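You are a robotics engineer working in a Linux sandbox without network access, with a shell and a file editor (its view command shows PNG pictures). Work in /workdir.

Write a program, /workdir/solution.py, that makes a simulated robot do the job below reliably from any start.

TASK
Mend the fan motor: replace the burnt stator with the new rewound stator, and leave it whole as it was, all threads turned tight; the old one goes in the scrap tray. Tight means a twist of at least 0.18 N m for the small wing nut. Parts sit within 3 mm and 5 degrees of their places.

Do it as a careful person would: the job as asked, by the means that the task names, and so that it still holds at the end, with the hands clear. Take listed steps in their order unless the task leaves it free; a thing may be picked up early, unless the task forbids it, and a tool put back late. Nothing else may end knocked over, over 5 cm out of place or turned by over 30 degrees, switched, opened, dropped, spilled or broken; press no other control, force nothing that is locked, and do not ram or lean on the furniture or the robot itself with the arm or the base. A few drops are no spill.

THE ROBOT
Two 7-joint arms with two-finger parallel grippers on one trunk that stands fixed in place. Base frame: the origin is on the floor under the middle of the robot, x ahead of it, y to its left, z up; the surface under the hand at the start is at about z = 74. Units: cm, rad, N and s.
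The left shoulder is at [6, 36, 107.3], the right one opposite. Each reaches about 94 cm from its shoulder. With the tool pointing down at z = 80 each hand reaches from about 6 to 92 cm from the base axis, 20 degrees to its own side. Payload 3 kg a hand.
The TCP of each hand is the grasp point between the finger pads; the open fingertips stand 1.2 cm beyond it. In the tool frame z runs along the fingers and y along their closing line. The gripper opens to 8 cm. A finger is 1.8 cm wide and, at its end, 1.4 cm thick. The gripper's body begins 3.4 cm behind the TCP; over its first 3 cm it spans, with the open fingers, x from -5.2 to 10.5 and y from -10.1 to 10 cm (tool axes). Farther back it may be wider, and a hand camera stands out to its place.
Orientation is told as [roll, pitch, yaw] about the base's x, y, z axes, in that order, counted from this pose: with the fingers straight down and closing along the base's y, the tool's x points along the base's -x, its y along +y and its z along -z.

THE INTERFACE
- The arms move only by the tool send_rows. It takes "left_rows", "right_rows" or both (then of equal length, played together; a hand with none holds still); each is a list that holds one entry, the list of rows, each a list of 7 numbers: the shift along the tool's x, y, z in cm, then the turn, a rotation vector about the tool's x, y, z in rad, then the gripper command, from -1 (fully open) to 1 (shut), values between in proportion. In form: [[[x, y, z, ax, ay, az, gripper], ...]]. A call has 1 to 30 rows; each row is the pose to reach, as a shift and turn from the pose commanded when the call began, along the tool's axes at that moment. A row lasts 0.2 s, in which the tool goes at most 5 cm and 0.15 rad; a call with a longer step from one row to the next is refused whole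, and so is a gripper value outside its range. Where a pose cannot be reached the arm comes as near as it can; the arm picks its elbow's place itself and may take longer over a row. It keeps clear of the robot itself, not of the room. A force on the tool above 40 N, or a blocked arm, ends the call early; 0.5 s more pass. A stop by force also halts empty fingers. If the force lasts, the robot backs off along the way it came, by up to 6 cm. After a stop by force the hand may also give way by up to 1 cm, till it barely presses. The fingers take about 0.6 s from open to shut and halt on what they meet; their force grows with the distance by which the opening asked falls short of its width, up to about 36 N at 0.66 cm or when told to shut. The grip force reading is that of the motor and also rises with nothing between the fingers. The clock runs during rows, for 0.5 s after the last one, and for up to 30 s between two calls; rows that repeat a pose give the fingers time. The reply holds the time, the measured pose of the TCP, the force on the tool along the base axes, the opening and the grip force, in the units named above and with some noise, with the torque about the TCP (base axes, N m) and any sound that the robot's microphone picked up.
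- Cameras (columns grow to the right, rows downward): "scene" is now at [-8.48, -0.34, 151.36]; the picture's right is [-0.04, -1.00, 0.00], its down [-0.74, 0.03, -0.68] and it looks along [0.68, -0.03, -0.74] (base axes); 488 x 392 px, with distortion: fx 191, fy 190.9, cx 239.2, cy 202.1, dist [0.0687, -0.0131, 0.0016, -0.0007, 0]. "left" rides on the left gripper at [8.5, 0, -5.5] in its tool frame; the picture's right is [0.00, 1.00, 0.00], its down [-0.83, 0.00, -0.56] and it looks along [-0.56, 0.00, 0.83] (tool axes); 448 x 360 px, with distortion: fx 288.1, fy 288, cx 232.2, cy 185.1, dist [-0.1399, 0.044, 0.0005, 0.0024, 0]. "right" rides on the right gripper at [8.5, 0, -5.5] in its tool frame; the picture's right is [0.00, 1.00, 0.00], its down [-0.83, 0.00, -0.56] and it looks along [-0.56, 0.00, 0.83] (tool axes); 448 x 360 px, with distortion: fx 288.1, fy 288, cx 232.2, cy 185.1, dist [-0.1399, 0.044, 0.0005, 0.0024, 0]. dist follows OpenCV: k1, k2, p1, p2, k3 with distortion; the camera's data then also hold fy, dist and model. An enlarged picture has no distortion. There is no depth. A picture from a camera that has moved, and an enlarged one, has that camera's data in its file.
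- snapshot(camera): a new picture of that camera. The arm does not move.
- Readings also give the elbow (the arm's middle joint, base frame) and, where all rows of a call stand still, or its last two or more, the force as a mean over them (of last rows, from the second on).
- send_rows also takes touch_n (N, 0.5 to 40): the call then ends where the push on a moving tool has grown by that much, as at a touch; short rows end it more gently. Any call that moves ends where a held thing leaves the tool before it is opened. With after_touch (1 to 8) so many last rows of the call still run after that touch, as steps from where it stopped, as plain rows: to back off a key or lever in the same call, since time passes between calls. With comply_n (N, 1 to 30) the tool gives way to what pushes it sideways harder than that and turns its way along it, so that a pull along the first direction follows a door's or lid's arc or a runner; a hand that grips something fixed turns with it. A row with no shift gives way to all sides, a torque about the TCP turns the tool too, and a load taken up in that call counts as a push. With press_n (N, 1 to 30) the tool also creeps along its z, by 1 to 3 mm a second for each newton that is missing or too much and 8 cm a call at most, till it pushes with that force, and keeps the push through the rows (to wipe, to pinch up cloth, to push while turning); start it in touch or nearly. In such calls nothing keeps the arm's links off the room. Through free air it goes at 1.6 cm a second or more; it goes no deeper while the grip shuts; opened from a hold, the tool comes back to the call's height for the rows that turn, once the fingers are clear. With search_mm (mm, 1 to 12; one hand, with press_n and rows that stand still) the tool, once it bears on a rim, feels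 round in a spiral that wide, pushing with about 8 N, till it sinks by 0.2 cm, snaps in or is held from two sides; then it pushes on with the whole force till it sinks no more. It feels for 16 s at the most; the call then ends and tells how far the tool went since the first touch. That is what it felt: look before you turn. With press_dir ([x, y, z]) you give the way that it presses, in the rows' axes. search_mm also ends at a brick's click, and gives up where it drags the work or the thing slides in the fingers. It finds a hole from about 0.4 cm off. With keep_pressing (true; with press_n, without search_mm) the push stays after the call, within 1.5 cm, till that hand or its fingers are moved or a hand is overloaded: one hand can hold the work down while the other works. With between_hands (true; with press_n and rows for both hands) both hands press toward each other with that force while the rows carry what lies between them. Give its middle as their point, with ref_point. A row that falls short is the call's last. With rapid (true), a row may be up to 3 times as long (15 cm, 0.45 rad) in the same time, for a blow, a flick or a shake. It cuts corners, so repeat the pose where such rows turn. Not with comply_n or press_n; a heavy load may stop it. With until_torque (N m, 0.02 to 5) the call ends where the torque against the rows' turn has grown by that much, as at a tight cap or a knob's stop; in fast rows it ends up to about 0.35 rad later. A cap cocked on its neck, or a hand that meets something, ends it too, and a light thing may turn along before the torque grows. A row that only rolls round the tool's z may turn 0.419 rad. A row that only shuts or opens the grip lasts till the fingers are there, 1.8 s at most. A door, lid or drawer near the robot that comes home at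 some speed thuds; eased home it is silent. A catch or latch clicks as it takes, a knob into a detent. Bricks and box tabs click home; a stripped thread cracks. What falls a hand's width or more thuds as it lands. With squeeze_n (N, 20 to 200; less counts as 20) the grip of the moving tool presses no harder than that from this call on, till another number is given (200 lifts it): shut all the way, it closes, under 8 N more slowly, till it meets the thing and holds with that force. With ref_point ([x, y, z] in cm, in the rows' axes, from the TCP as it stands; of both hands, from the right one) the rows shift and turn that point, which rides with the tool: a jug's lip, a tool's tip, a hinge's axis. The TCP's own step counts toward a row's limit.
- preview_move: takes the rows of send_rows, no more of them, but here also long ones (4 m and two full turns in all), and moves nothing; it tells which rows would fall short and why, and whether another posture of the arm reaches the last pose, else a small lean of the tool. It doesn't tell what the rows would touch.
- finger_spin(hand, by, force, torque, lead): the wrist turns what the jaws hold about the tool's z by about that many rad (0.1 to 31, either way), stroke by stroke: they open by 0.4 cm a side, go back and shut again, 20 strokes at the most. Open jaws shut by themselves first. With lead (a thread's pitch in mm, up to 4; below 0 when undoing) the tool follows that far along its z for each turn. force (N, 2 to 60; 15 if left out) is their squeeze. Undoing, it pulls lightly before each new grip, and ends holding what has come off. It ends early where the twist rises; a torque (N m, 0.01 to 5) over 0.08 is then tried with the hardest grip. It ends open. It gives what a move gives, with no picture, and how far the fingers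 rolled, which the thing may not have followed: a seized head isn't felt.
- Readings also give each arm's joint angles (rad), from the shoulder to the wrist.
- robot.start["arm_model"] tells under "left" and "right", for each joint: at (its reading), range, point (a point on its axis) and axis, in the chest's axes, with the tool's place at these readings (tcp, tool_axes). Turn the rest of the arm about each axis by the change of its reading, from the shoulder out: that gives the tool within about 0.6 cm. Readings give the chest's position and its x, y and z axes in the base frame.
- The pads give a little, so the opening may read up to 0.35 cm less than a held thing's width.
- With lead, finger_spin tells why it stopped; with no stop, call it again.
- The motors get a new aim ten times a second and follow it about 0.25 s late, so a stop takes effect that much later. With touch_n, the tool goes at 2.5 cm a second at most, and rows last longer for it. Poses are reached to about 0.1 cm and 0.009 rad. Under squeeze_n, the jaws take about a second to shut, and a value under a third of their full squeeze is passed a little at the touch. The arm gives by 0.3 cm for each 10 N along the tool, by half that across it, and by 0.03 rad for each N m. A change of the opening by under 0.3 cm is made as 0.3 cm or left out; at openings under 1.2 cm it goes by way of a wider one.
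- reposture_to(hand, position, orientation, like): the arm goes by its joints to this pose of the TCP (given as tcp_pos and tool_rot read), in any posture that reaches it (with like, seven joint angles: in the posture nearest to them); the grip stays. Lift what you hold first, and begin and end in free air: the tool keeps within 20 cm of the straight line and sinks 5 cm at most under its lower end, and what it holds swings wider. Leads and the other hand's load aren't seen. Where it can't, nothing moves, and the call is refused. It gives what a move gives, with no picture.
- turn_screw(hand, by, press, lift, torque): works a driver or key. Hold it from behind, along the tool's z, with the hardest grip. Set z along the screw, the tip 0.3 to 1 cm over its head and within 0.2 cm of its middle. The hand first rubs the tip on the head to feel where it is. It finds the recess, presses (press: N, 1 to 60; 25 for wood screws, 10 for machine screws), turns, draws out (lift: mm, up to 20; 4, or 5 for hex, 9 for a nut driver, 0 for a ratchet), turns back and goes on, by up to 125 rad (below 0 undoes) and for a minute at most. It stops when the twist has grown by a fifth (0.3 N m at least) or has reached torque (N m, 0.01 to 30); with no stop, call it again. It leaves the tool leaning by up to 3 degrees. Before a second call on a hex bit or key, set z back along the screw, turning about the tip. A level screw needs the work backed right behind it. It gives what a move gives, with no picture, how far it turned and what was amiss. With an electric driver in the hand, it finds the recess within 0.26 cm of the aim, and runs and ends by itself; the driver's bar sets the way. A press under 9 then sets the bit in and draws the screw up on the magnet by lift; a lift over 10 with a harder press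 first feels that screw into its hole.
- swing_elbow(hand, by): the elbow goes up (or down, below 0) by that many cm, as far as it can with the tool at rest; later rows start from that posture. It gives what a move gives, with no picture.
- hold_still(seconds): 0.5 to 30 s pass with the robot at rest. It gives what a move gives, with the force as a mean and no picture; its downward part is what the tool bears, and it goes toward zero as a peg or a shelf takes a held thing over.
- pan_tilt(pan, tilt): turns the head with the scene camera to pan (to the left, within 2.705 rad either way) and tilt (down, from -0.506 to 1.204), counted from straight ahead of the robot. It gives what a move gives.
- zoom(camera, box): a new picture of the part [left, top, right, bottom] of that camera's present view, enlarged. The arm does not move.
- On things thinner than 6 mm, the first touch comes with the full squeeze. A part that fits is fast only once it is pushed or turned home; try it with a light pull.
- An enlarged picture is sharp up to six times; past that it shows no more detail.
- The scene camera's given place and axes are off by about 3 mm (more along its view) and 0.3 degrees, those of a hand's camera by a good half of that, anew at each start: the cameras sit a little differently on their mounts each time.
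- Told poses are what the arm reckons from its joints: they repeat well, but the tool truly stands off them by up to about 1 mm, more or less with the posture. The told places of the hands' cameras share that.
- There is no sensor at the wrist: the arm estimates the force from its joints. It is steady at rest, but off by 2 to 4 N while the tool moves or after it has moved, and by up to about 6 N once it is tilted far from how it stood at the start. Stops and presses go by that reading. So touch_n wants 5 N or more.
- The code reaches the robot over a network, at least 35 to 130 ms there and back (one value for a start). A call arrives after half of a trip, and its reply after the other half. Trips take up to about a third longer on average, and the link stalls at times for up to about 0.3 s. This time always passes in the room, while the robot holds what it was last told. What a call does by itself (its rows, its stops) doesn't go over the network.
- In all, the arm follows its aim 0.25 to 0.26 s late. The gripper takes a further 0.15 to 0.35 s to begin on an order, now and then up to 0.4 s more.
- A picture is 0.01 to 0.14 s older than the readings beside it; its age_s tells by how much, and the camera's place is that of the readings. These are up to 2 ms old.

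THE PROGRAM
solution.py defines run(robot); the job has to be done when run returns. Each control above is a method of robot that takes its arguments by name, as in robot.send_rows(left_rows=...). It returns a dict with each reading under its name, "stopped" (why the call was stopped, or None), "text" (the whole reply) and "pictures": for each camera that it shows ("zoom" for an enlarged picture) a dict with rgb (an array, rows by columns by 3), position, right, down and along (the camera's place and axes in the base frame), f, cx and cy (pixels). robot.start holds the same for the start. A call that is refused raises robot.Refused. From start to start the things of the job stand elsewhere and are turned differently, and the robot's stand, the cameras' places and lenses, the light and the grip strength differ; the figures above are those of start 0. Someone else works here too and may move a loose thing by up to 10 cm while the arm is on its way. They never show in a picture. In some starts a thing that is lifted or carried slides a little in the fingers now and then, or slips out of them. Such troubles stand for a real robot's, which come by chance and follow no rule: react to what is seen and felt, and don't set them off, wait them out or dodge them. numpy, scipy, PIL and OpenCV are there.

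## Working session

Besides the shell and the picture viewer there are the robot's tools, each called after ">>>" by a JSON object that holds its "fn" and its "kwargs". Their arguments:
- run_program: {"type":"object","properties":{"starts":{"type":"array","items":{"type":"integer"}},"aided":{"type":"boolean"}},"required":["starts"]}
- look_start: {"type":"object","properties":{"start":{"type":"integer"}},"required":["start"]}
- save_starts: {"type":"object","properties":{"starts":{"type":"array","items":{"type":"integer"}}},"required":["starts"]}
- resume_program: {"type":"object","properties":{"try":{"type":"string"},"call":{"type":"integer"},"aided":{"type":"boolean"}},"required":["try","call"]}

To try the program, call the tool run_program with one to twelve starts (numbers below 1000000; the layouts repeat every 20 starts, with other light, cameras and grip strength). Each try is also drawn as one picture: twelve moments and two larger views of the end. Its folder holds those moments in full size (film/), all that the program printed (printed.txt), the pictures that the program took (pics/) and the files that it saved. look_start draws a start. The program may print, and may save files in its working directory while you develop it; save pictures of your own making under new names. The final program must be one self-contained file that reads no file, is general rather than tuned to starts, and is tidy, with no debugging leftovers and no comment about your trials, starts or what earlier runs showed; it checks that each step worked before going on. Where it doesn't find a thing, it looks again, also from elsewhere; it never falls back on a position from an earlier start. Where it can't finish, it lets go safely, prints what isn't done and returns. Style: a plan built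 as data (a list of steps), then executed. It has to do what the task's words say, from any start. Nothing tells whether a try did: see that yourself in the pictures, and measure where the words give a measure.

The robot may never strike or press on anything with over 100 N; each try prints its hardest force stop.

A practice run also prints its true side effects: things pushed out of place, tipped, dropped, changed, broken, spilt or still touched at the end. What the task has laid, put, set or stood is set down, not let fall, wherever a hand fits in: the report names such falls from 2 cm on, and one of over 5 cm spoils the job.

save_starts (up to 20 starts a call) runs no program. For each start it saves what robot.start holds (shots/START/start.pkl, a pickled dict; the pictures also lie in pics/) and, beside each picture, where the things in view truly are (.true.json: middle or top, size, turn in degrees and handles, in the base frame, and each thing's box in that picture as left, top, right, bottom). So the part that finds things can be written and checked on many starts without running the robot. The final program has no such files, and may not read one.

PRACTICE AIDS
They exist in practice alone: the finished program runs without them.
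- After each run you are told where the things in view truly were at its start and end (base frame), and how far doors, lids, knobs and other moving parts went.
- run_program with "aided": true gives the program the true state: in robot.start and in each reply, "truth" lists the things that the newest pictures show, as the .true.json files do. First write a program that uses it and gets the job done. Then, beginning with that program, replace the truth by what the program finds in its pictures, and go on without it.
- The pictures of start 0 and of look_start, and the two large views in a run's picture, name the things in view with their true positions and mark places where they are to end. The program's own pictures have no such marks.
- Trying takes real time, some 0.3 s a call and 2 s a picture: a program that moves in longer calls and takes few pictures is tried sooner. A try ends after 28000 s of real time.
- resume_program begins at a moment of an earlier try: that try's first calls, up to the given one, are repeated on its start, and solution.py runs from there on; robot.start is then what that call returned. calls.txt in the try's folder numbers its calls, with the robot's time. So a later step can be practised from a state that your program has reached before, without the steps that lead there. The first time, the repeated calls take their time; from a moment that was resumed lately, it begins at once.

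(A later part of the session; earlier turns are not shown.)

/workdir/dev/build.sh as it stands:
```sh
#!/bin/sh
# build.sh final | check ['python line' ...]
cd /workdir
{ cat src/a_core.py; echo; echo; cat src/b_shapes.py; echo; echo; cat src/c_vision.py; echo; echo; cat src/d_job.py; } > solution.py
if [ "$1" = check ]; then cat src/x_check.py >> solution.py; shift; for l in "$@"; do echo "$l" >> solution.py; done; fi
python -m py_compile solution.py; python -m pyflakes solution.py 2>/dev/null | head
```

>>> {"fn": "run_program", "kwargs": {"starts": [60,63,66,67,69,71], "aided": true}}

```text
start 60: the program ran to its end; ended at 454 s after 305 calls; force stops 0; side effects: none; picture: runs/064_start60/film.png
truly, at the start (base frame, cm): rewound stator middle [66.0, 24.3, 81.7], turned -101.0 degrees; top cover middle [49.4, -5.0, 81.7], turned -90.0 degrees; clip-on capacitor middle [47.6, -6.5, 86.8], turned -120.0 degrees; small wing nut middle [56.5, -5.0, 83.4], turned -90.0 degrees; small wing nut middle [44.5, 1.9, 83.4], turned -90.0 degrees; small wing nut middle [44.5, -11.9, 83.4], turned -90.0 degrees; burnt stator middle [48.5, -5.0, 82.8], turned -90.0 degrees; scrap top [53.5, -37.0, 74.4], turned -90.0 degrees; stator rest block middle [66.0, 24.3, 75.3], turned -101.0 degrees; scrap tray middle [53.5, -37.0, 75.5], turned -90.0 degrees; motor housing middle [48.5, -5.0, 80.0], turned -90.0 degrees; motor leaflet middle [75.1, -11.3, 87.3], turned -85.0 degrees
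truly, at the end (base frame, cm): rewound stator middle [66.0, 24.3, 81.7], turned -101.0 degrees; top cover middle [49.4, -5.0, 81.7], turned -90.0 degrees; clip-on capacitor middle [40.8, 12.9, 76.6], turned -89.0 degrees; small wing nut middle [56.5, -5.0, 83.4], turned -90.0 degrees; small wing nut middle [44.5, 1.9, 83.4], turned -90.0 degrees; small wing nut middle [44.5, -11.9, 83.4], turned -90.0 degrees; burnt stator middle [48.5, -5.0, 82.8], turned -90.0 degrees; scrap top [53.5, -37.0, 74.4], turned -90.0 degrees; motor housing middle [48.5, -5.0, 80.0], turned -90.0 degrees; stator rest block middle [66.0, 24.3, 75.3], turned -101.0 degrees; scrap tray middle [53.5, -37.0, 75.5], turned -90.0 degrees; motor leaflet middle [75.1, -11.3, 87.3], turned -85.0 degrees

start 63: the program ran to its end; ended at 613 s after 358 calls; force stops 0; side effects: none; picture: runs/064_start63/film.png
truly, at the start (base frame, cm): rewound stator middle [61.0, 21.8, 81.7], turned -83.0 degrees; top cover middle [59.4, -5.0, 81.7], turned -90.0 degrees; clip-on capacitor middle [57.6, -6.5, 86.8], turned -120.0 degrees; small wing nut middle [66.5, -5.0, 83.4], turned -90.0 degrees; small wing nut middle [54.5, 1.9, 83.4], turned -90.0 degrees; small wing nut middle [54.5, -11.9, 83.4], turned -90.0 degrees; burnt stator middle [58.5, -5.0, 82.8], turned -90.0 degrees; scrap top [63.5, -37.0, 74.4], turned -90.0 degrees; stator rest block middle [61.0, 21.8, 75.3], turned -83.0 degrees; motor housing middle [58.5, -5.0, 80.0], turned -90.0 degrees; scrap tray middle [63.5, -37.0, 75.5], turned -90.0 degrees
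truly, at the end (base frame, cm): rewound stator middle [61.0, 21.8, 81.7], turned -83.0 degrees; top cover middle [59.4, -5.0, 81.7], turned -90.0 degrees; clip-on capacitor middle [46.4, 10.0, 76.6], turned -90.0 degrees; small wing nut middle [66.5, -5.0, 83.4], turned -90.0 degrees; small wing nut middle [54.5, 1.9, 83.4], turned -90.0 degrees; small wing nut middle [54.5, -11.9, 83.4], turned -90.0 degrees; burnt stator middle [58.5, -5.0, 82.8], turned -90.0 degrees; scrap top [63.5, -37.0, 74.4], turned -90.0 degrees; motor housing middle [58.5, -5.0, 80.0], turned -90.0 degrees; stator rest block middle [61.0, 21.8, 75.3], turned -83.0 degrees; scrap tray middle [63.5, -37.0, 75.5], turned -90.0 degrees

start 66: the program ran to its end; ended at 419 s after 288 calls; force stops 0; side effects: none; picture: runs/064_start66/film.png
truly, at the start (base frame, cm): rewound stator middle [45.7, 20.1, 79.8], turned 13.0 degrees; top cover middle [54.4, 0.0, 81.7], turned -90.0 degrees; clip-on capacitor middle [52.6, -1.5, 86.8], turned -120.0 degrees; small wing nut middle [61.5, 0.0, 83.4], turned -90.0 degrees; small wing nut middle [49.5, -6.9, 83.4], turned -90.0 degrees; burnt stator middle [53.5, 0.0, 82.8], turned -90.0 degrees; scrap top [58.5, -32.0, 74.4], turned -90.0 degrees; stator rest block middle [58.5, 30.0, 75.3], turned -90.0 degrees; scrap tray middle [58.5, -32.0, 75.5], turned -90.0 degrees; motor leaflet middle [79.9, 1.8, 87.3], turned -86.0 degrees; motor housing middle [53.5, 0.0, 80.0], turned -90.0 degrees
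truly, at the end (base frame, cm): rewound stator middle [45.7, 20.1, 79.8], turned 13.0 degrees; top cover middle [54.4, 0.0, 81.7], turned -90.0 degrees; clip-on capacitor middle [43.6, 38.2, 76.6], turned -92.0 degrees; burnt stator middle [53.5, 0.0, 82.8], turned -90.0 degrees; scrap top [58.5, -32.0, 74.4], turned -90.0 degrees; stator rest block middle [58.5, 30.0, 75.3], turned -90.0 degrees; scrap tray middle [58.5, -32.0, 75.5], turned -90.0 degrees; motor housing middle [53.5, 0.0, 80.0], turned -90.0 degrees

start 67: the program ran to its end; ended at 643 s after 426 calls; force stops 0; side effects: none; picture: runs/064_start67/film.png
truly, at the start (base frame, cm): rewound stator middle [57.3, 24.8, 81.7], turned -98.0 degrees; top cover middle [64.4, 5.0, 81.7], turned -90.0 degrees; clip-on capacitor middle [62.6, 3.5, 86.8], turned -120.0 degrees; small wing nut middle [71.5, 5.0, 83.4], turned -90.0 degrees; small wing nut middle [59.5, 11.9, 83.4], turned -90.0 degrees; small wing nut middle [59.5, -1.9, 83.4], turned -90.0 degrees; burnt stator middle [63.5, 5.0, 82.8], turned -90.0 degrees; scrap top [68.5, -27.0, 74.4], turned -90.0 degrees; stator rest block middle [57.3, 24.8, 75.3], turned -98.0 degrees; motor housing middle [63.5, 5.0, 80.0], turned -90.0 degrees; scrap tray middle [68.5, -27.0, 75.5], turned -90.0 degrees
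truly, at the end (base frame, cm): rewound stator middle [57.3, 24.8, 81.7], turned -98.0 degrees; top cover middle [64.5, 5.0, 81.7], turned -90.0 degrees; clip-on capacitor middle [74.4, 21.3, 76.6], turned -90.0 degrees; small wing nut middle [71.5, 5.0, 83.4], turned -90.0 degrees; small wing nut middle [59.5, 11.9, 83.4], turned -90.0 degrees; small wing nut middle [59.5, -1.9, 83.4], turned -90.0 degrees; burnt stator middle [63.5, 5.0, 82.8], turned -90.0 degrees; scrap top [68.5, -27.0, 74.4], turned -90.0 degrees; motor housing middle [63.5, 5.0, 80.0], turned -90.0 degrees; stator rest block middle [57.3, 24.8, 75.3], turned -98.0 degrees; motor leaflet middle [94.7, 10.2, 87.3], turned -95.0 degrees; scrap tray middle [68.5, -27.0, 75.5], turned -90.0 degrees
fit capacitor: the capacitor slipped in the fingers
fit capacitor: the capacitor slipped in the fingers

start 69: the program ran to its end; ended at 531 s after 363 calls; force stops 0; side effects: none; picture: runs/064_start69/film.png
truly, at the start (base frame, cm): rewound stator middle [58.0, 33.1, 81.7], turned -95.0 degrees; top cover middle [59.4, 10.0, 81.7], turned -90.0 degrees; clip-on capacitor middle [57.6, 8.5, 86.8], turned -120.0 degrees; small wing nut middle [66.5, 10.0, 83.4], turned -90.0 degrees; small wing nut middle [54.5, 16.9, 83.4], turned -90.0 degrees; small wing nut middle [54.5, 3.1, 83.4], turned -90.0 degrees; burnt stator middle [58.5, 10.0, 82.8], turned -90.0 degrees; scrap top [63.5, -22.0, 74.4], turned -90.0 degrees; stator rest block middle [58.0, 33.1, 75.3], turned -95.0 degrees; motor housing middle [58.5, 10.0, 80.0], turned -90.0 degrees; scrap tray middle [63.5, -22.0, 75.5], turned -90.0 degrees
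truly, at the end (base frame, cm): rewound stator middle [58.0, 33.1, 81.7], turned -95.0 degrees; top cover middle [59.4, 10.0, 81.7], turned -90.0 degrees; clip-on capacitor middle [49.2, -9.4, 76.6], turned -93.0 degrees; small wing nut middle [54.5, 16.9, 83.4], turned -90.0 degrees; small wing nut middle [54.5, 3.1, 83.4], turned -90.0 degrees; burnt stator middle [58.5, 10.0, 82.8], turned -90.0 degrees; scrap top [63.5, -22.0, 74.4], turned -90.0 degrees; scrap tray middle [63.5, -22.0, 75.5], turned -90.0 degrees; motor housing middle [58.5, 10.0, 80.0], turned -90.0 degrees
tumble capacitor: the capacitor slipped in the fingers
take off capacitor: the capacitor slipped in the fingers

start 71: the program ran to its end; ended at 516 s after 367 calls; force stops 0; side effects: none; picture: runs/064_start71/film.png
truly, at the start (base frame, cm): rewound stator middle [69.9, 22.0, 79.8], turned -94.0 degrees; top cover middle [64.5, 5.0, 81.7], turned -90.0 degrees; clip-on capacitor middle [62.6, 3.5, 86.8], turned -120.0 degrees; small wing nut middle [71.5, 5.0, 83.4], turned -90.0 degrees; small wing nut middle [59.5, 11.9, 83.4], turned -90.0 degrees; small wing nut middle [59.5, -1.9, 83.4], turned -90.0 degrees; burnt stator middle [63.5, 5.0, 82.8], turned -90.0 degrees; scrap top [68.5, -27.0, 74.4], turned -90.0 degrees; stator rest block middle [68.5, 35.0, 75.3], turned -90.0 degrees; motor housing middle [63.5, 5.0, 80.0], turned -90.0 degrees; motor leaflet middle [91.4, 10.0, 87.3], turned -80.0 degrees; scrap tray middle [68.5, -27.0, 75.5], turned -90.0 degrees
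truly, at the end (base frame, cm): rewound stator middle [69.9, 22.0, 79.8], turned -94.0 degrees; top cover middle [64.5, 5.0, 81.7], turned -90.0 degrees; clip-on capacitor middle [54.7, 21.3, 76.6], turned -90.0 degrees; small wing nut middle [71.5, 5.0, 83.4], turned -90.0 degrees; small wing nut middle [59.5, 11.9, 83.4], turned -90.0 degrees; burnt stator middle [63.5, 5.0, 82.8], turned -90.0 degrees; scrap top [68.5, -27.0, 74.4], turned -90.0 degrees; motor housing middle [63.5, 5.0, 80.0], turned -90.0 degrees; stator rest block middle [68.5, 35.0, 75.3], turned -90.0 degrees; motor leaflet middle [91.4, 10.0, 87.3], turned -80.0 degrees; scrap tray middle [68.5, -27.0, 75.5], turned -90.0 degrees
```

```bash
cd /workdir; for s in 60 63 66 67 69 71; do echo == $s; grep -E "INJECTED|FOUND|ODD|^done|^[a-z]" runs/064_start$s/log.txt | grep -v "done: [0-5] " | cut -c1-150; done
```

```text
== 60
 INJECTED tumble [([-2.4, 26.0, 1.3], 92)]
  FOUND capacitor rel=[-4.85 24.27  1.77] r=24.7 tilt 91 mounted False
done: 6 tumble capacitor t=104.6 calls=97
  ODD capacitor tilt 91 lean -30 askew 61 line [1.   0.06 0.  ] w=2.58
  FOUND capacitor rel=[-4.57 19.09  0.32] r=19.6 tilt 7 mounted False
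  ODD capacitor tilt 0 lean -0 askew 0 line [0.   1.   0.01] w=2.68
  FOUND capacitor rel=[-7.04 16.67  0.02] r=18.1 tilt 0 mounted False
done: 7 fit capacitor t=251.4 calls=174
done: 8 take off capacitor t=277.0 calls=194
 INJECTED tumble [([-7.9, 36.6, 2.8], 92)]
  FOUND capacitor rel=[-8.54 34.17  4.41] r=35.2 tilt 92 mounted False
done: 9 tumble capacitor t=306.1 calls=219
  ODD capacitor tilt 91 lean -30 askew 61 line [0.2  0.98 0.  ] w=2.6
  FOUND capacitor rel=[-7.04 22.64  0.27] r=23.7 tilt 0 mounted False
done: 10 fit capacitor t=425.2 calls=282
done: 11 take off capacitor t=453.4 calls=305
== 63
 INJECTED tumble [([-15.7, 21.7, 1.3], 92)]
  FOUND capacitor rel=[-18.42  20.41   1.49] r=27.5 tilt 90 mounted False
done: 6 tumble capacitor t=108.3 calls=118
  ODD capacitor tilt 91 lean -30 askew 61 line [1.   0.06 0.  ] w=2.58
  FOUND capacitor rel=[-7.17 36.75  0.29] r=37.4 tilt 0 mounted False
  ODD capacitor tilt 0 lean 0 askew 0 line [0. 1. 0.] w=2.69
  FOUND capacitor rel=[-12.63  13.81   0.02] r=18.7 tilt 0 mounted False
done: 7 fit capacitor t=395.1 calls=211
done: 8 take off capacitor t=421.1 calls=233
 INJECTED tumble [([-7.8, 51.1, 1.3], 92)]
  FOUND capacitor rel=[-10.83  50.14   1.48] r=51.3 tilt 93 mounted False
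done: 9 tumble capacitor t=449.5 calls=256
  ODD capacitor tilt 91 lean -30 askew 61 line [1.   0.07 0.01] w=2.58
  FOUND capacitor rel=[-9.   16.65  0.27] r=18.9 tilt 0 mounted False
  ODD capacitor tilt 0 lean 0 askew 0 line [0. 1. 0.] w=2.69
  FOUND capacitor rel=[-12.49  19.76  -0.02] r=23.4 tilt 0 mounted False
done: 10 fit capacitor t=588.1 calls=338
done: 11 take off capacitor t=612.7 calls=358
== 66
 INJECTED tumble [([-0.5, 47.6, 1.3], 92)]
  FOUND capacitor rel=[-0.93 44.45  1.39] r=44.5 tilt 92 mounted False
done: 6 tumble capacitor t=110.8 calls=97
  ODD capacitor tilt 93 lean -30 askew 63 line [1.   0.08 0.  ] w=2.58
  FOUND capacitor rel=[-12.1   41.84   0.24] r=43.6 tilt 0 mounted False
done: 7 fit capacitor t=221.6 calls=158
done: 8 take off capacitor t=251.8 calls=181
 INJECTED tumble [([12.7, 50.5, 2.8], 92)]
  FOUND capacitor rel=[14.55 48.77  4.48] r=50.9 tilt 93 mounted False
done: 9 tumble capacitor t=281.5 calls=204
  ODD capacitor tilt 91 lean -30 askew 61 line [0.2  0.98 0.  ] w=2.6
  FOUND capacitor rel=[-10.46  42.85   0.22] r=44.1 tilt 0 mounted False
done: 10 fit capacitor t=388.1 calls=265
done: 11 take off capacitor t=418.9 calls=288
== 67
 INJECTED tumble [([-6.7, 45.3, 1.2], 92)]
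  FOUND capacitor rel=[-9.56 44.03  1.66] r=45.1 tilt 91 mounted False
done: 6 tumble capacitor t=112.7 calls=104
  ODD capacitor tilt 91 lean -20 askew 71 line [1.   0.07 0.  ] w=2.58
fit capacitor: the capacitor slipped in the fingers
  FOUND capacitor rel=[-4.57 38.43  1.48] r=38.7 tilt 93 mounted False
  ODD capacitor tilt 91 lean -20 askew 71 line [1.   0.07 0.  ] w=2.58
  FOUND capacitor rel=[13.91 24.49  0.27] r=28.2 tilt 0 mounted False
  ODD capacitor tilt 0 lean 0 askew 0 line [0. 1. 0.] w=2.7
  FOUND capacitor rel=[-1.26 40.1   0.  ] r=40.1 tilt 0 mounted False
  FOUND capacitor rel=[-6.77 41.69 -0.07] r=42.2 tilt 0 mounted False
  ODD capacitor tilt 0 lean 0 askew 0 line [0. 1. 0.] w=2.69
  FOUND capacitor rel=[-2.77 40.6  -0.  ] r=40.7 tilt 0 mounted False
done: 7 fit capacitor t=362.1 calls=244
done: 8 take off capacitor t=389.0 calls=267
 INJECTED tumble [([-8.4, 38.4, 1.3], 92)]
  FOUND capacitor rel=[-9.68 35.72  1.48] r=37.0 tilt 90 mounted False
done: 9 tumble capacitor t=419.9 calls=294
  ODD capacitor tilt 91 lean -20 askew 71 line [1.   0.07 0.  ] w=2.58
fit capacitor: the capacitor slipped in the fingers
  FOUND capacitor rel=[-10.15  36.86   1.5 ] r=38.2 tilt 93 mounted False
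  ODD capacitor tilt 91 lean -30 askew 61 line [1.   0.08 0.  ] w=2.58
  FOUND capacitor rel=[13.87 18.28  0.28] r=22.9 tilt 0 mounted False
  ODD capacitor tilt 0 lean 0 askew 0 line [0. 1. 0.] w=2.7
  FOUND capacitor rel=[-1.33 40.24  0.  ] r=40.3 tilt 0 mounted False
done: 10 fit capacitor t=615.4 calls=403
done: 11 take off capacitor t=642.8 calls=426
== 69
 INJECTED tumble [([-4.2, 45.3, 2.7], 92)]
  FOUND capacitor rel=[-4.85 42.81  4.38] r=43.1 tilt 93 mounted False
done: 6 tumble capacitor t=106.4 calls=100
  ODD capacitor tilt 94 lean -30 askew 64 line [0.2  0.98 0.  ] w=2.59
  FOUND capacitor rel=[-11.48 -19.98   0.16] r=23.0 tilt 0 mounted False
done: 7 fit capacitor t=223.5 calls=175
done: 8 take off capacitor t=251.3 calls=198
tumble capacitor: the capacitor slipped in the fingers
  FOUND capacitor rel=[ -9.45 -14.12   0.35] r=17.0 tilt 0 mounted False
 INJECTED tumble [([-12.0, -21.7, 2.7], 92)]
  FOUND capacitor rel=[-13.23 -19.49   4.4 ] r=23.6 tilt 93 mounted False
done: 9 tumble capacitor t=311.1 calls=238
  ODD capacitor tilt 91 lean -30 askew 61 line [0.2  0.98 0.  ] w=2.59
  FOUND capacitor rel=[ -5.81 -21.08   0.18] r=21.9 tilt 0 mounted False
  ODD capacitor tilt 0 lean 0 askew 0 line [1. 0. 0.] w=2.69
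  FOUND capacitor rel=[-11.49 -22.72  -0.04] r=25.5 tilt 0 mounted False
done: 10 fit capacitor t=465.0 calls=323
take off capacitor: the capacitor slipped in the fingers
  FOUND capacitor rel=[-0.13 -0.07 10.82] r=0.1 tilt 0 mounted True
done: 11 take off capacitor t=530.9 calls=363
== 71
 INJECTED tumble [([-5.9, 40.4, 1.3], 92)]
  FOUND capacitor rel=[-5.84 37.41  1.63] r=37.9 tilt 94 mounted False
done: 6 tumble capacitor t=112.5 calls=106
  ODD capacitor tilt 91 lean -20 askew 71 line [1.   0.07 0.  ] w=2.6
  FOUND capacitor rel=[-5.81 18.53  0.3 ] r=19.4 tilt 0 mounted False
  ODD capacitor tilt 0 lean -0 askew 0 line [0. 1. 0.] w=2.67
  FOUND capacitor rel=[-9.24 15.13  0.01] r=17.7 tilt 0 mounted False
done: 7 fit capacitor t=266.5 calls=200
done: 8 take off capacitor t=294.6 calls=223
 INJECTED tumble [([-15.9, 38.9, 1.3], 92)]
  FOUND capacitor rel=[-18.24  36.95   1.47] r=41.2 tilt 92 mounted False
done: 9 tumble capacitor t=327.2 calls=250
  ODD capacitor tilt 93 lean -30 askew 63 line [1.   0.08 0.  ] w=2.6
  FOUND capacitor rel=[-8.64 17.96  0.28] r=19.9 tilt 0 mounted False
  ODD capacitor tilt 0 lean -0 askew 0 line [0. 1. 0.] w=2.67
  FOUND capacitor rel=[-11.23  16.55  -0.01] r=20.0 tilt 0 mounted False
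done: 10 fit capacitor t=488.2 calls=344
done: 11 take off capacitor t=516.2 calls=367
```

```bash
cd /workdir; dev/build.sh final; cmp solution.py /tmp/final_next.py; cp solution.py /tmp/final_065.py; rm -rf /tmp/src_065; cp -r src /tmp/src_065; cp solution.py dev/final_065.py; wc -l solution.py; rm -f runs/064*/looks.pkl; df -h /workdir | tail -1
```

```text
1990 solution.py
/dev/vda        252G  3.2G   79G   4% /
```

>>> {"fn": "run_program", "kwargs": {"starts": [148,149,150,151,152,153,154,155,156,157,158,159]}}

```text
start 148: the program ran to its end; ended at 1312 s after 913 calls; force stops 1, the hardest at 45 N; side effects: none; picture: runs/065_start148/film.png
truly, at the start (base frame, cm): rewound stator middle [47.3, 26.4, 79.8], turned 179.0 degrees; top cover middle [44.4, 10.0, 81.7], turned -90.0 degrees; clip-on capacitor middle [42.6, 8.5, 86.8], turned -120.0 degrees; small wing nut middle [51.5, 10.0, 83.4], turned -90.0 degrees; small wing nut middle [39.5, 16.9, 83.4], turned -90.0 degrees; small wing nut middle [39.5, 3.1, 83.4], turned -90.0 degrees; burnt stator middle [43.5, 10.0, 82.8], turned -90.0 degrees; scrap top [48.5, -22.0, 74.4], turned -90.0 degrees; motor housing middle [43.5, 10.0, 80.0], turned -90.0 degrees; motor leaflet middle [68.4, 17.3, 87.3], turned -100.0 degrees; stator rest block middle [48.5, 40.0, 75.3], turned -90.0 degrees; scrap tray middle [48.5, -22.0, 75.5], turned -90.0 degrees
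truly, at the end (base frame, cm): rewound stator middle [43.4, 10.3, 82.8], turned -177.0 degrees; top cover middle [44.3, 10.4, 81.7], turned -90.0 degrees; clip-on capacitor middle [42.6, 8.8, 86.8], turned -119.0 degrees; small wing nut middle [51.4, 10.4, 83.4], turned -46.0 degrees; small wing nut middle [39.4, 17.3, 83.4], turned 119.0 degrees; small wing nut middle [39.4, 3.4, 83.4], turned 61.0 degrees; burnt stator middle [48.5, -22.1, 80.2], turned -30.0 degrees; scrap top [48.5, -22.0, 74.4], turned -90.0 degrees; stator rest block middle [48.5, 40.0, 75.3], turned -90.0 degrees; scrap tray middle [48.5, -22.0, 75.5], turned -90.0 degrees; motor housing middle [43.4, 10.3, 80.0], turned -90.0 degrees; motor leaflet middle [68.4, 17.3, 87.3], turned -100.0 degrees
done: prepare
done: discover leaflet
done: survey motor
done: survey bench
done: note turn capacitor
done: take off capacitor
done: slacken second nut
done: slacken first nut
done: slacken third nut
done: unscrew third nut
done: unscrew first nut
done: unscrew second nut
done: take off cover
done: take off thrust ring
done: pull off bearing
done: scrap burnt stator
fit rewound stator: the rewound stator slipped in the fingers
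done: fit rewound stator
done: push on bearing
done: fit thrust ring
done: move clear first nut
done: move clear second nut
done: move clear third nut
done: move clear capacitor
done: fit cover
done: screw on second nut
done: screw on first nut
done: screw on third nut
done: tighten third nut
done: tighten first nut
done: tighten second nut
done: tighten second nut
done: tighten first nut
done: tighten third nut
done: fit capacitor
done: clear hands

start 149: the program ran to its end; ended at 1458 s after 1043 calls; force stops 0; side effects: none; picture: runs/065_start149/film.png
truly, at the start (base frame, cm): rewound stator middle [58.0, 33.1, 81.7], turned -95.0 degrees; top cover middle [59.5, 10.0, 81.7], turned -90.0 degrees; clip-on capacitor middle [57.6, 8.5, 86.8], turned -120.0 degrees; small wing nut middle [66.5, 10.0, 83.4], turned -90.0 degrees; small wing nut middle [54.5, 16.9, 83.4], turned -90.0 degrees; small wing nut middle [54.5, 3.1, 83.4], turned -90.0 degrees; burnt stator middle [58.5, 10.0, 82.8], turned -90.0 degrees; scrap top [63.5, -22.0, 74.4], turned -90.0 degrees; stator rest block middle [58.0, 33.1, 75.3], turned -95.0 degrees; motor housing middle [58.5, 10.0, 80.0], turned -90.0 degrees; scrap tray middle [63.5, -22.0, 75.5], turned -90.0 degrees
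truly, at the end (base frame, cm): rewound stator middle [58.4, 9.8, 82.8], turned -91.0 degrees; top cover middle [59.4, 9.7, 81.7], turned -92.0 degrees; clip-on capacitor middle [57.5, 8.3, 86.8], turned -122.0 degrees; small wing nut middle [66.4, 9.4, 83.4], turned -1.0 degrees; small wing nut middle [54.7, 16.9, 83.4], turned 118.0 degrees; small wing nut middle [54.1, 3.0, 83.4], turned 53.0 degrees; burnt stator middle [63.5, -22.1, 80.2], turned 25.0 degrees; scrap top [63.5, -22.0, 74.4], turned -90.0 degrees; stator rest block middle [58.0, 33.1, 75.3], turned -95.0 degrees; scrap tray middle [63.5, -22.0, 75.5], turned -90.0 degrees; motor housing middle [58.4, 9.8, 80.0], turned -92.0 degrees
done: prepare
done: discover leaflet
done: survey motor
done: survey bench
done: note turn capacitor
done: take off capacitor
done: slacken second nut
done: slacken first nut
done: slacken third nut
done: unscrew third nut
done: unscrew first nut
done: unscrew second nut
done: take off cover
done: take off thrust ring
done: pull off bearing
done: scrap burnt stator
done: fit rewound stator
push on bearing: the bearing slipped in the fingers
done: push on bearing
fit thrust ring: the left arm stopped: stopped in row 9 (left hand): the arm was blocked (hand on something outside); the commanded pose is
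fit thrust ring: the left arm stopped: stopped in row 5 (left hand): the arm was blocked (hand on something outside); the commanded pose is
done: fit thrust ring
done: move clear first nut
done: move clear second nut
done: move clear third nut
done: move clear capacitor
done: fit cover
done: screw on second nut
done: screw on first nut
done: screw on third nut
done: tighten third nut
done: tighten first nut
done: tighten second nut
done: tighten second nut
done: tighten first nut
done: tighten third nut
done: fit capacitor
done: clear hands

start 150: the program ran to its end; ended at 1250 s after 880 calls; force stops 0; side effects: none; picture: runs/065_start150/film.png
truly, at the start (base frame, cm): rewound stator middle [76.2, 29.0, 81.7], turned -108.0 degrees; top cover middle [64.5, 10.0, 81.7], turned -90.0 degrees; clip-on capacitor middle [62.6, 8.5, 86.8], turned -120.0 degrees; small wing nut middle [71.5, 10.0, 83.4], turned -90.0 degrees; small wing nut middle [59.5, 16.9, 83.4], turned -90.0 degrees; small wing nut middle [59.5, 3.1, 83.4], turned -90.0 degrees; burnt stator middle [63.5, 10.0, 82.8], turned -90.0 degrees; scrap top [68.5, -22.0, 74.4], turned -90.0 degrees; scrap tray middle [68.5, -22.0, 75.5], turned -90.0 degrees; stator rest block middle [76.2, 29.0, 75.3], turned -108.0 degrees; motor housing middle [63.5, 10.0, 80.0], turned -90.0 degrees
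truly, at the end (base frame, cm): rewound stator middle [63.5, 9.9, 82.8], turned -107.0 degrees; top cover middle [64.4, 9.9, 81.7], turned -91.0 degrees; clip-on capacitor middle [62.6, 8.4, 86.8], turned -120.0 degrees; small wing nut middle [71.5, 9.9, 83.4], turned 2.0 degrees; small wing nut middle [59.5, 16.9, 83.4], turned 124.0 degrees; small wing nut middle [59.4, 3.1, 83.4], turned 58.0 degrees; burnt stator middle [68.5, -21.9, 80.2], turned 16.0 degrees; scrap tray middle [68.5, -22.0, 75.5], turned -90.0 degrees
done: prepare
done: discover leaflet
done: survey motor
done: survey bench
done: note turn capacitor
done: take off capacitor
done: slacken second nut
done: slacken first nut
done: slacken third nut
done: unscrew third nut
done: unscrew first nut
done: unscrew second nut
done: take off cover
done: take off thrust ring
done: pull off bearing
done: scrap burnt stator
done: fit rewound stator
done: push on bearing
done: fit thrust ring
done: move clear first nut
done: move clear second nut
done: move clear third nut
done: move clear capacitor
done: fit cover
done: screw on second nut
done: screw on first nut
done: screw on third nut
done: tighten third nut
done: tighten first nut
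done: tighten second nut
done: tighten second nut
done: tighten first nut
done: tighten third nut
done: fit capacitor
done: clear hands

start 151: the program ran to its end; ended at 1314 s after 935 calls; force stops 0; side effects: none; picture: runs/065_start151/film.png
truly, at the start (base frame, cm): rewound stator middle [69.9, 22.0, 79.8], turned -94.0 degrees; top cover middle [64.5, 5.0, 81.7], turned -90.0 degrees; clip-on capacitor middle [62.6, 3.5, 86.8], turned -120.0 degrees; small wing nut middle [71.5, 5.0, 83.4], turned -90.0 degrees; small wing nut middle [59.5, 11.9, 83.4], turned -90.0 degrees; small wing nut middle [59.5, -1.9, 83.4], turned -90.0 degrees; burnt stator middle [63.5, 5.0, 82.8], turned -90.0 degrees; scrap top [68.5, -27.0, 74.4], turned -90.0 degrees; stator rest block middle [68.5, 35.0, 75.3], turned -90.0 degrees; scrap tray middle [68.5, -27.0, 75.5], turned -90.0 degrees; motor housing middle [63.5, 5.0, 80.0], turned -90.0 degrees
truly, at the end (base frame, cm): rewound stator middle [63.7, 4.7, 82.8], turned -92.0 degrees; top cover middle [64.6, 4.6, 81.7], turned -94.0 degrees; clip-on capacitor middle [62.7, 3.3, 86.7], turned -124.0 degrees; small wing nut middle [71.7, 4.1, 83.4], turned -3.0 degrees; small wing nut middle [60.2, 11.9, 83.4], turned 107.0 degrees; small wing nut middle [59.2, -1.9, 83.4], turned 49.0 degrees; burnt stator middle [68.5, -27.0, 80.2], turned 14.0 degrees; scrap top [68.5, -27.0, 74.4], turned -90.0 degrees; stator rest block middle [68.5, 35.0, 75.3], turned -90.0 degrees; scrap tray middle [68.5, -27.0, 75.5], turned -90.0 degrees
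done: prepare
done: discover leaflet
done: survey motor
done: survey bench
done: note turn capacitor
done: take off capacitor
done: slacken second nut
done: slacken first nut
done: slacken third nut
done: unscrew third nut
done: unscrew first nut
done: unscrew second nut
done: take off cover
done: take off thrust ring
done: pull off bearing
done: scrap burnt stator
done: fit rewound stator
done: push on bearing
done: fit thrust ring
done: move clear first nut
done: move clear second nut
done: move clear third nut
done: move clear capacitor
done: fit cover
done: screw on second nut
done: screw on first nut
done: screw on third nut
done: tighten third nut
done: tighten first nut
done: tighten second nut
done: tighten second nut
done: tighten first nut
done: tighten third nut
done: fit capacitor
done: clear hands

start 152: the program ran to its end; ended at 1267 s after 924 calls; force stops 0; side effects: none; picture: runs/065_start152/film.png
truly, at the start (base frame, cm): rewound stator middle [48.9, 17.4, 79.8], turned 15.0 degrees; top cover middle [54.4, 0.0, 81.7], turned -90.0 degrees; clip-on capacitor middle [52.6, -1.5, 86.8], turned -120.0 degrees; small wing nut middle [61.5, 0.0, 83.4], turned -90.0 degrees; small wing nut middle [49.5, 6.9, 83.4], turned -90.0 degrees; small wing nut middle [49.5, -6.9, 83.4], turned -90.0 degrees; burnt stator middle [53.5, 0.0, 82.8], turned -90.0 degrees; scrap top [58.5, -32.0, 74.4], turned -90.0 degrees; scrap tray middle [58.5, -32.0, 75.5], turned -90.0 degrees; stator rest block middle [58.5, 30.0, 75.3], turned -90.0 degrees; motor leaflet middle [80.2, 4.1, 87.3], turned -87.0 degrees; motor housing middle [53.5, 0.0, 80.0], turned -90.0 degrees
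truly, at the end (base frame, cm): rewound stator middle [53.6, 0.2, 82.8], turned 14.0 degrees; top cover middle [54.5, 0.2, 81.7], turned -93.0 degrees; clip-on capacitor middle [52.6, -1.3, 86.8], turned -123.0 degrees; small wing nut middle [61.5, -0.3, 83.4], turned 8.0 degrees; small wing nut middle [50.0, 7.3, 83.4], turned 110.0 degrees; small wing nut middle [49.1, -6.5, 83.4], turned 52.0 degrees; burnt stator middle [58.6, -32.1, 80.2], turned 142.0 degrees; scrap top [58.5, -32.0, 74.4], turned -90.0 degrees; stator rest block middle [58.5, 30.0, 75.3], turned -90.0 degrees; scrap tray middle [58.5, -32.0, 75.5], turned -90.0 degrees
done: prepare
done: discover leaflet
done: survey motor
done: survey bench
done: note turn capacitor
done: take off capacitor
done: slacken second nut
done: slacken first nut
done: slacken third nut
done: unscrew third nut
done: unscrew first nut
done: unscrew second nut
done: take off cover
done: take off thrust ring
done: pull off bearing
done: scrap burnt stator
done: fit rewound stator
done: push on bearing
done: fit thrust ring
done: move clear first nut
done: move clear second nut
done: move clear third nut
done: move clear capacitor
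done: fit cover
done: screw on second nut
done: screw on first nut
done: screw on third nut
done: tighten third nut
done: tighten first nut
done: tighten second nut
done: tighten second nut
done: tighten first nut
done: tighten third nut
done: fit capacitor
done: clear hands

start 153: the program ran to its end; ended at 1268 s after 922 calls; force stops 0; side effects: none; picture: runs/065_start153/film.png
truly, at the start (base frame, cm): rewound stator middle [46.8, 28.0, 81.7], turned -86.0 degrees; top cover middle [54.4, 0.0, 81.7], turned -90.0 degrees; clip-on capacitor middle [52.6, -1.5, 86.8], turned -120.0 degrees; small wing nut middle [61.5, 0.0, 83.4], turned -90.0 degrees; small wing nut middle [49.5, 6.9, 83.4], turned -90.0 degrees; small wing nut middle [49.5, -6.9, 83.4], turned -90.0 degrees; burnt stator middle [53.5, 0.0, 82.8], turned -90.0 degrees; scrap top [58.5, -32.0, 74.4], turned -90.0 degrees; scrap tray middle [58.5, -32.0, 75.5], turned -90.0 degrees; motor housing middle [53.5, 0.0, 80.0], turned -90.0 degrees; stator rest block middle [46.8, 28.0, 75.3], turned -86.0 degrees; motor leaflet middle [82.7, -1.5, 87.3], turned -79.0 degrees
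truly, at the end (base frame, cm): rewound stator middle [53.6, 0.4, 82.8], turned -92.0 degrees; top cover middle [54.5, 0.4, 81.7], turned -90.0 degrees; clip-on capacitor middle [52.7, -1.1, 86.8], turned -120.0 degrees; small wing nut middle [61.6, 0.4, 83.4], turned -7.0 degrees; small wing nut middle [49.6, 7.4, 83.4], turned 123.0 degrees; small wing nut middle [49.5, -6.5, 83.4], turned 56.0 degrees; burnt stator middle [58.4, -31.8, 80.2], turned 155.0 degrees; scrap top [58.5, -32.0, 74.4], turned -90.0 degrees; stator rest block middle [46.7, 28.0, 75.3], turned -86.0 degrees; scrap tray middle [58.5, -32.0, 75.5], turned -90.0 degrees
done: prepare
done: discover leaflet
done: survey motor
done: survey bench
done: note turn capacitor
done: take off capacitor
done: slacken second nut
done: slacken first nut
done: slacken third nut
done: unscrew third nut
done: unscrew first nut
done: unscrew second nut
done: take off cover
done: take off thrust ring
done: pull off bearing
done: scrap burnt stator
done: fit rewound stator
done: push on bearing
done: fit thrust ring
done: move clear first nut
done: move clear second nut
done: move clear third nut
done: move clear capacitor
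done: fit cover
done: screw on second nut
done: screw on first nut
done: screw on third nut
done: tighten third nut
done: tighten first nut
done: tighten second nut
done: tighten second nut
done: tighten first nut
done: tighten third nut
done: fit capacitor
done: clear hands

start 154: the program ran to its end; ended at 1242 s after 965 calls; force stops 0; side effects: none; picture: runs/065_start154/film.png
truly, at the start (base frame, cm): rewound stator middle [66.6, 11.9, 79.8], turned -105.0 degrees; top cover middle [59.4, -5.0, 81.7], turned -90.0 degrees; clip-on capacitor middle [57.6, -6.5, 86.8], turned -120.0 degrees; small wing nut middle [66.5, -5.0, 83.4], turned -90.0 degrees; small wing nut middle [54.5, 1.9, 83.4], turned -90.0 degrees; small wing nut middle [54.5, -11.9, 83.4], turned -90.0 degrees; burnt stator middle [58.5, -5.0, 82.8], turned -90.0 degrees; scrap top [63.5, -37.0, 74.4], turned -90.0 degrees; stator rest block middle [63.5, 25.0, 75.3], turned -90.0 degrees; motor housing middle [58.5, -5.0, 80.0], turned -90.0 degrees; scrap tray middle [63.5, -37.0, 75.5], turned -90.0 degrees; motor leaflet middle [89.4, 3.7, 87.3], turned -93.0 degrees
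truly, at the end (base frame, cm): rewound stator middle [58.4, -4.6, 82.8], turned -108.0 degrees; top cover middle [59.3, -4.7, 81.7], turned -92.0 degrees; clip-on capacitor middle [57.5, -6.1, 86.7], turned -122.0 degrees; small wing nut middle [66.4, -5.0, 83.4], turned 5.0 degrees; small wing nut middle [54.7, 2.4, 83.4], turned 116.0 degrees; small wing nut middle [54.1, -11.4, 83.4], turned 51.0 degrees; burnt stator middle [63.6, -37.1, 80.2], turned 120.0 degrees; scrap top [63.5, -37.0, 74.4], turned -90.0 degrees; scrap tray middle [63.5, -37.0, 75.5], turned -90.0 degrees; stator rest block middle [63.5, 25.0, 75.3], turned -90.0 degrees
done: prepare
done: discover leaflet
done: survey motor
done: survey bench
done: note turn capacitor
done: take off capacitor
done: slacken second nut
done: slacken first nut
done: slacken third nut
done: unscrew third nut
done: unscrew first nut
done: unscrew second nut
done: take off cover
done: take off thrust ring
done: pull off bearing
done: scrap burnt stator
done: fit rewound stator
done: push on bearing
done: fit thrust ring
done: move clear first nut
done: move clear second nut
done: move clear third nut
done: move clear capacitor
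done: fit cover
done: screw on second nut
done: screw on first nut
done: screw on third nut
done: tighten third nut
done: tighten first nut
done: tighten second nut
done: tighten second nut
done: tighten first nut
done: tighten third nut
done: fit capacitor
done: clear hands

start 155: the program ran to its end; ended at 1265 s after 938 calls; force stops 0; side effects: none; picture: runs/065_start155/film.png
truly, at the start (base frame, cm): rewound stator middle [49.9, 18.6, 79.8], turned -49.0 degrees; top cover middle [59.4, 0.0, 81.7], turned -90.0 degrees; clip-on capacitor middle [57.6, -1.5, 86.8], turned -120.0 degrees; small wing nut middle [66.5, 0.0, 83.4], turned -90.0 degrees; small wing nut middle [54.5, 6.9, 83.4], turned -90.0 degrees; small wing nut middle [54.5, -6.9, 83.4], turned -90.0 degrees; burnt stator middle [58.5, 0.0, 82.8], turned -90.0 degrees; scrap top [63.5, -32.0, 74.4], turned -90.0 degrees; stator rest block middle [63.5, 30.0, 75.3], turned -90.0 degrees; scrap tray middle [63.5, -32.0, 75.5], turned -90.0 degrees; motor housing middle [58.5, 0.0, 80.0], turned -90.0 degrees
truly, at the end (base frame, cm): rewound stator middle [58.4, -0.3, 82.8], turned -47.0 degrees; top cover middle [59.3, -0.3, 81.7], turned -93.0 degrees; clip-on capacitor middle [57.5, -1.8, 86.8], turned -123.0 degrees; small wing nut middle [66.4, -0.8, 83.4], turned 6.0 degrees; small wing nut middle [54.8, 6.8, 83.4], turned 115.0 degrees; small wing nut middle [54.0, -7.0, 83.4], turned 51.0 degrees; burnt stator middle [63.6, -32.1, 80.2], turned 57.0 degrees; scrap top [63.5, -32.0, 74.4], turned -90.0 degrees; stator rest block middle [63.5, 30.0, 75.3], turned -90.0 degrees; scrap tray middle [63.5, -32.0, 75.5], turned -90.0 degrees
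done: prepare
done: discover leaflet
done: survey motor
done: survey bench
done: note turn capacitor
done: take off capacitor
done: slacken second nut
done: slacken first nut
done: slacken third nut
done: unscrew third nut
done: unscrew first nut
done: unscrew second nut
done: take off cover
done: take off thrust ring
done: pull off bearing
done: scrap burnt stator
done: fit rewound stator
done: push on bearing
done: fit thrust ring
done: move clear first nut
done: move clear second nut
done: move clear third nut
done: move clear capacitor
done: fit cover
done: screw on second nut
done: screw on first nut
done: screw on third nut
done: tighten third nut
done: tighten first nut
done: tighten second nut
done: tighten second nut
done: tighten first nut
done: tighten third nut
done: fit capacitor
done: clear hands

start 156: the program ran to its end; ended at 1369 s after 1010 calls; force stops 0; side effects: none; picture: runs/065_start156/film.png
truly, at the start (base frame, cm): rewound stator middle [57.5, 21.5, 79.8], turned 178.0 degrees; top cover middle [44.4, 5.0, 81.7], turned -90.0 degrees; clip-on capacitor middle [42.6, 3.5, 86.8], turned -120.0 degrees; small wing nut middle [51.5, 5.0, 83.4], turned -90.0 degrees; small wing nut middle [39.5, 11.9, 83.4], turned -90.0 degrees; small wing nut middle [39.5, -1.9, 83.4], turned -90.0 degrees; burnt stator middle [43.5, 5.0, 82.8], turned -90.0 degrees; scrap top [48.5, -27.0, 74.4], turned -90.0 degrees; stator rest block middle [48.5, 35.0, 75.3], turned -90.0 degrees; scrap tray middle [48.5, -27.0, 75.5], turned -90.0 degrees; motor housing middle [43.5, 5.0, 80.0], turned -90.0 degrees; motor leaflet middle [75.6, 11.6, 87.3], turned -86.0 degrees
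truly, at the end (base frame, cm): rewound stator middle [43.4, 4.9, 82.8], turned -179.0 degrees; top cover middle [44.4, 4.9, 81.7], turned -90.0 degrees; clip-on capacitor middle [42.6, 3.4, 86.8], turned -120.0 degrees; small wing nut middle [51.4, 4.8, 83.4], turned -4.0 degrees; small wing nut middle [39.5, 11.9, 83.4], turned 117.0 degrees; small wing nut middle [39.4, -2.0, 83.4], turned 57.0 degrees; burnt stator middle [48.7, -27.0, 80.2], turned -56.0 degrees; scrap top [48.5, -27.0, 74.4], turned -90.0 degrees; stator rest block middle [48.5, 35.0, 75.3], turned -90.0 degrees; scrap tray middle [48.5, -27.0, 75.5], turned -90.0 degrees; motor housing middle [43.4, 4.9, 80.0], turned -91.0 degrees
done: prepare
done: discover leaflet
done: survey motor
done: survey bench
done: note turn capacitor
done: take off capacitor
done: slacken second nut
done: slacken first nut
done: slacken third nut
done: unscrew third nut
done: unscrew first nut
done: unscrew second nut
done: take off cover
done: take off thrust ring
done: pull off bearing
done: scrap burnt stator
done: fit rewound stator
done: push on bearing
done: fit thrust ring
done: move clear first nut
done: move clear second nut
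done: move clear third nut
done: move clear capacitor
done: fit cover
done: screw on second nut
done: screw on first nut
done: screw on third nut
done: tighten third nut
done: tighten first nut
done: tighten second nut
done: tighten second nut
done: tighten first nut
done: tighten third nut
done: fit capacitor
done: clear hands

start 157: the program ran to its end; ended at 1219 s after 864 calls; force stops 0; side effects: none; picture: runs/065_start157/film.png
truly, at the start (base frame, cm): rewound stator middle [44.5, 16.0, 79.8], turned 26.0 degrees; top cover middle [54.4, -5.0, 81.7], turned -90.0 degrees; clip-on capacitor middle [52.6, -6.5, 86.8], turned -120.0 degrees; small wing nut middle [61.5, -5.0, 83.4], turned -90.0 degrees; scrap top [58.5, -37.0, 74.4], turned -90.0 degrees; stator rest block middle [58.5, 25.0, 75.3], turned -90.0 degrees; motor housing middle [53.5, -5.0, 80.0], turned -90.0 degrees; scrap tray middle [58.5, -37.0, 75.5], turned -90.0 degrees; motor leaflet middle [83.4, -6.5, 87.3], turned -93.0 degrees
truly, at the end (base frame, cm): rewound stator middle [53.5, -4.9, 82.8], turned 27.0 degrees; top cover middle [54.5, -5.0, 81.7], turned -93.0 degrees; clip-on capacitor middle [52.6, -6.4, 86.8], turned -123.0 degrees; small wing nut middle [61.5, -5.3, 83.4], turned 1.0 degrees; small wing nut middle [49.2, -11.6, 83.4], turned 51.0 degrees; burnt stator middle [58.5, -37.1, 80.2], turned 175.0 degrees; scrap top [58.5, -37.0, 74.4], turned -90.0 degrees; scrap tray middle [58.5, -37.0, 75.5], turned -90.0 degrees; stator rest block middle [58.5, 25.0, 75.3], turned -90.0 degrees
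done: prepare
done: discover leaflet
done: survey motor
done: survey bench
done: note turn capacitor
done: take off capacitor
done: slacken second nut
done: slacken first nut
done: slacken third nut
done: unscrew third nut
done: unscrew first nut
done: unscrew second nut
done: take off cover
done: take off thrust ring
done: pull off bearing
done: scrap burnt stator
done: fit rewound stator
done: push on bearing
done: fit thrust ring
done: move clear first nut
done: move clear second nut
done: move clear third nut
done: move clear capacitor
done: fit cover
done: screw on second nut
done: screw on first nut
done: screw on third nut
done: tighten third nut
done: tighten first nut
done: tighten second nut
done: tighten second nut
done: tighten first nut
done: tighten third nut
done: fit capacitor
done: clear hands

start 158: the program ran to its end; ended at 1297 s after 925 calls; force stops 1, the hardest at 46 N; side effects: none; picture: runs/065_start158/film.png
truly, at the start (base frame, cm): rewound stator middle [64.9, 7.2, 79.8], turned 164.0 degrees; top cover middle [54.4, -10.0, 81.7], turned -90.0 degrees; clip-on capacitor middle [52.6, -11.5, 86.8], turned -120.0 degrees; small wing nut middle [61.5, -10.0, 83.4], turned -90.0 degrees; small wing nut middle [49.5, -3.1, 83.4], turned -90.0 degrees; small wing nut middle [49.5, -16.9, 83.4], turned -90.0 degrees; burnt stator middle [53.5, -10.0, 82.8], turned -90.0 degrees; scrap top [58.5, -42.0, 74.4], turned -90.0 degrees; stator rest block middle [58.5, 20.0, 75.3], turned -90.0 degrees; motor housing middle [53.5, -10.0, 80.0], turned -90.0 degrees; scrap tray middle [58.5, -42.0, 75.5], turned -90.0 degrees; motor leaflet middle [85.1, -13.4, 87.3], turned -89.0 degrees
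truly, at the end (base frame, cm): rewound stator middle [53.3, -9.7, 82.8], turned 161.0 degrees; top cover middle [54.2, -9.8, 81.7], turned -93.0 degrees; clip-on capacitor middle [52.4, -11.2, 86.8], turned -122.0 degrees; small wing nut middle [61.2, -10.1, 83.4], turned 0.0 degrees; small wing nut middle [49.6, -2.6, 83.4], turned 109.0 degrees; small wing nut middle [48.9, -16.5, 83.4], turned 44.0 degrees; burnt stator middle [58.7, -42.1, 80.2], turned -173.0 degrees; scrap top [58.5, -42.0, 74.4], turned -90.0 degrees; scrap tray middle [58.5, -42.0, 75.5], turned -90.0 degrees; stator rest block middle [58.5, 20.0, 75.3], turned -90.0 degrees; motor housing middle [53.3, -9.7, 80.0], turned -93.0 degrees
done: prepare
done: discover leaflet
done: survey motor
done: survey bench
done: note turn capacitor
done: take off capacitor
done: slacken second nut
done: slacken first nut
done: slacken third nut
done: unscrew third nut
done: unscrew first nut
done: unscrew second nut
done: take off cover
done: take off thrust ring
done: pull off bearing
done: scrap burnt stator
done: fit rewound stator
done: push on bearing
done: fit thrust ring
done: move clear first nut
done: move clear second nut
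done: move clear third nut
done: move clear capacitor
done: fit cover
done: screw on second nut
done: screw on first nut
done: screw on third nut
done: tighten third nut
done: tighten first nut
tighten second nut: the left arm fell short by 1.6 cm and 1 degrees
done: tighten second nut
done: tighten second nut
done: tighten first nut
done: tighten third nut
done: fit capacitor
done: clear hands

start 159: the program ran to its end; ended at 1506 s after 1117 calls; force stops 0; side effects: none; picture: runs/065_start159/film.png
truly, at the start (base frame, cm): rewound stator middle [44.2, 16.5, 79.8], turned 175.0 degrees; top cover middle [44.4, 0.0, 81.7], turned -90.0 degrees; clip-on capacitor middle [42.6, -1.5, 86.8], turned -120.0 degrees; small wing nut middle [51.5, 0.0, 83.4], turned -90.0 degrees; small wing nut middle [39.5, 6.9, 83.4], turned -90.0 degrees; small wing nut middle [39.5, -6.9, 83.4], turned -90.0 degrees; burnt stator middle [43.5, 0.0, 82.8], turned -90.0 degrees; scrap top [48.5, -32.0, 74.4], turned -90.0 degrees; motor leaflet middle [74.4, 6.6, 87.3], turned -94.0 degrees; stator rest block middle [48.5, 30.0, 75.3], turned -90.0 degrees; scrap tray middle [48.5, -32.0, 75.5], turned -90.0 degrees; motor housing middle [43.5, 0.0, 80.0], turned -90.0 degrees
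truly, at the end (base frame, cm): rewound stator middle [43.6, 0.1, 82.8], turned 179.0 degrees; top cover middle [44.5, 0.1, 81.7], turned -91.0 degrees; clip-on capacitor middle [42.7, -1.4, 86.8], turned -120.0 degrees; small wing nut middle [51.6, -0.1, 83.4], turned -8.0 degrees; small wing nut middle [39.7, 7.1, 83.4], turned 123.0 degrees; small wing nut middle [39.4, -6.7, 83.4], turned 56.0 degrees; burnt stator middle [48.5, -32.3, 80.2], turned -159.0 degrees; scrap top [48.5, -32.0, 74.4], turned -90.0 degrees; stator rest block middle [48.5, 30.0, 75.3], turned -90.0 degrees; scrap tray middle [48.5, -32.0, 75.5], turned -90.0 degrees
done: prepare
done: discover leaflet
done: survey motor
done: survey bench
done: note turn capacitor
done: take off capacitor
done: slacken second nut
done: slacken first nut
done: slacken third nut
done: unscrew third nut
done: unscrew first nut
done: unscrew second nut
done: take off cover
done: take off thrust ring
pull off bearing: the fingers missed the bearing
pull off bearing: the bearing is not where it was
done: pull off bearing
scrap burnt stator: the burnt stator slipped in the fingers
done: scrap burnt stator
done: fit rewound stator
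push on bearing: the bearing slipped in the fingers
push on bearing: the bearing slipped in the fingers
done: push on bearing
fit thrust ring: the thrust ring was not seen under the hand
done: fit thrust ring
done: move clear first nut
done: move clear second nut
done: move clear third nut
done: move clear capacitor
done: fit cover
done: screw on second nut
done: screw on first nut
done: screw on third nut
done: tighten third nut
done: tighten first nut
done: tighten second nut
done: tighten second nut
done: tighten first nut
done: tighten third nut
done: fit capacitor
done: clear hands
```

```bash
cd /workdir; ls runs/065_start148 runs/065_start148/film; ls runs/065_start148/pics | wc -l; head -20 runs/065_start148/calls.txt | cut -c1-250; grep -n -i -E "stop|block" runs/065_start148/calls.txt | cut -c1-250 | head -40
```

```text
runs/065_start148:
calls.txt
film
film.png
pics
printed.txt
solution.py

runs/065_start148/film:
00_0s.png
01_42s.png
02_94s.png
03_133s.png
04_214s.png
05_299s.png
06_470s.png
07_647s.png
08_797s.png
09_942s.png
10_1160s.png
11_1312s.png
414
1 0.1 s zoom
2 0.9 s send_rows
3 1.0 s zoom
4 1.9 s send_rows
5 4.3 s send_rows
6 8.6 s send_rows
7 8.7 s zoom
8 8.8 s zoom
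9 9.2 s zoom
10 9.6 s zoom
11 10.2 s zoom
12 10.8 s zoom
13 11.4 s zoom
14 12.1 s zoom
15 12.7 s zoom
16 13.5 s zoom
17 14.3 s preview_move
18 17.7 s send_rows
19 17.8 s zoom
20 18.3 s zoom
```

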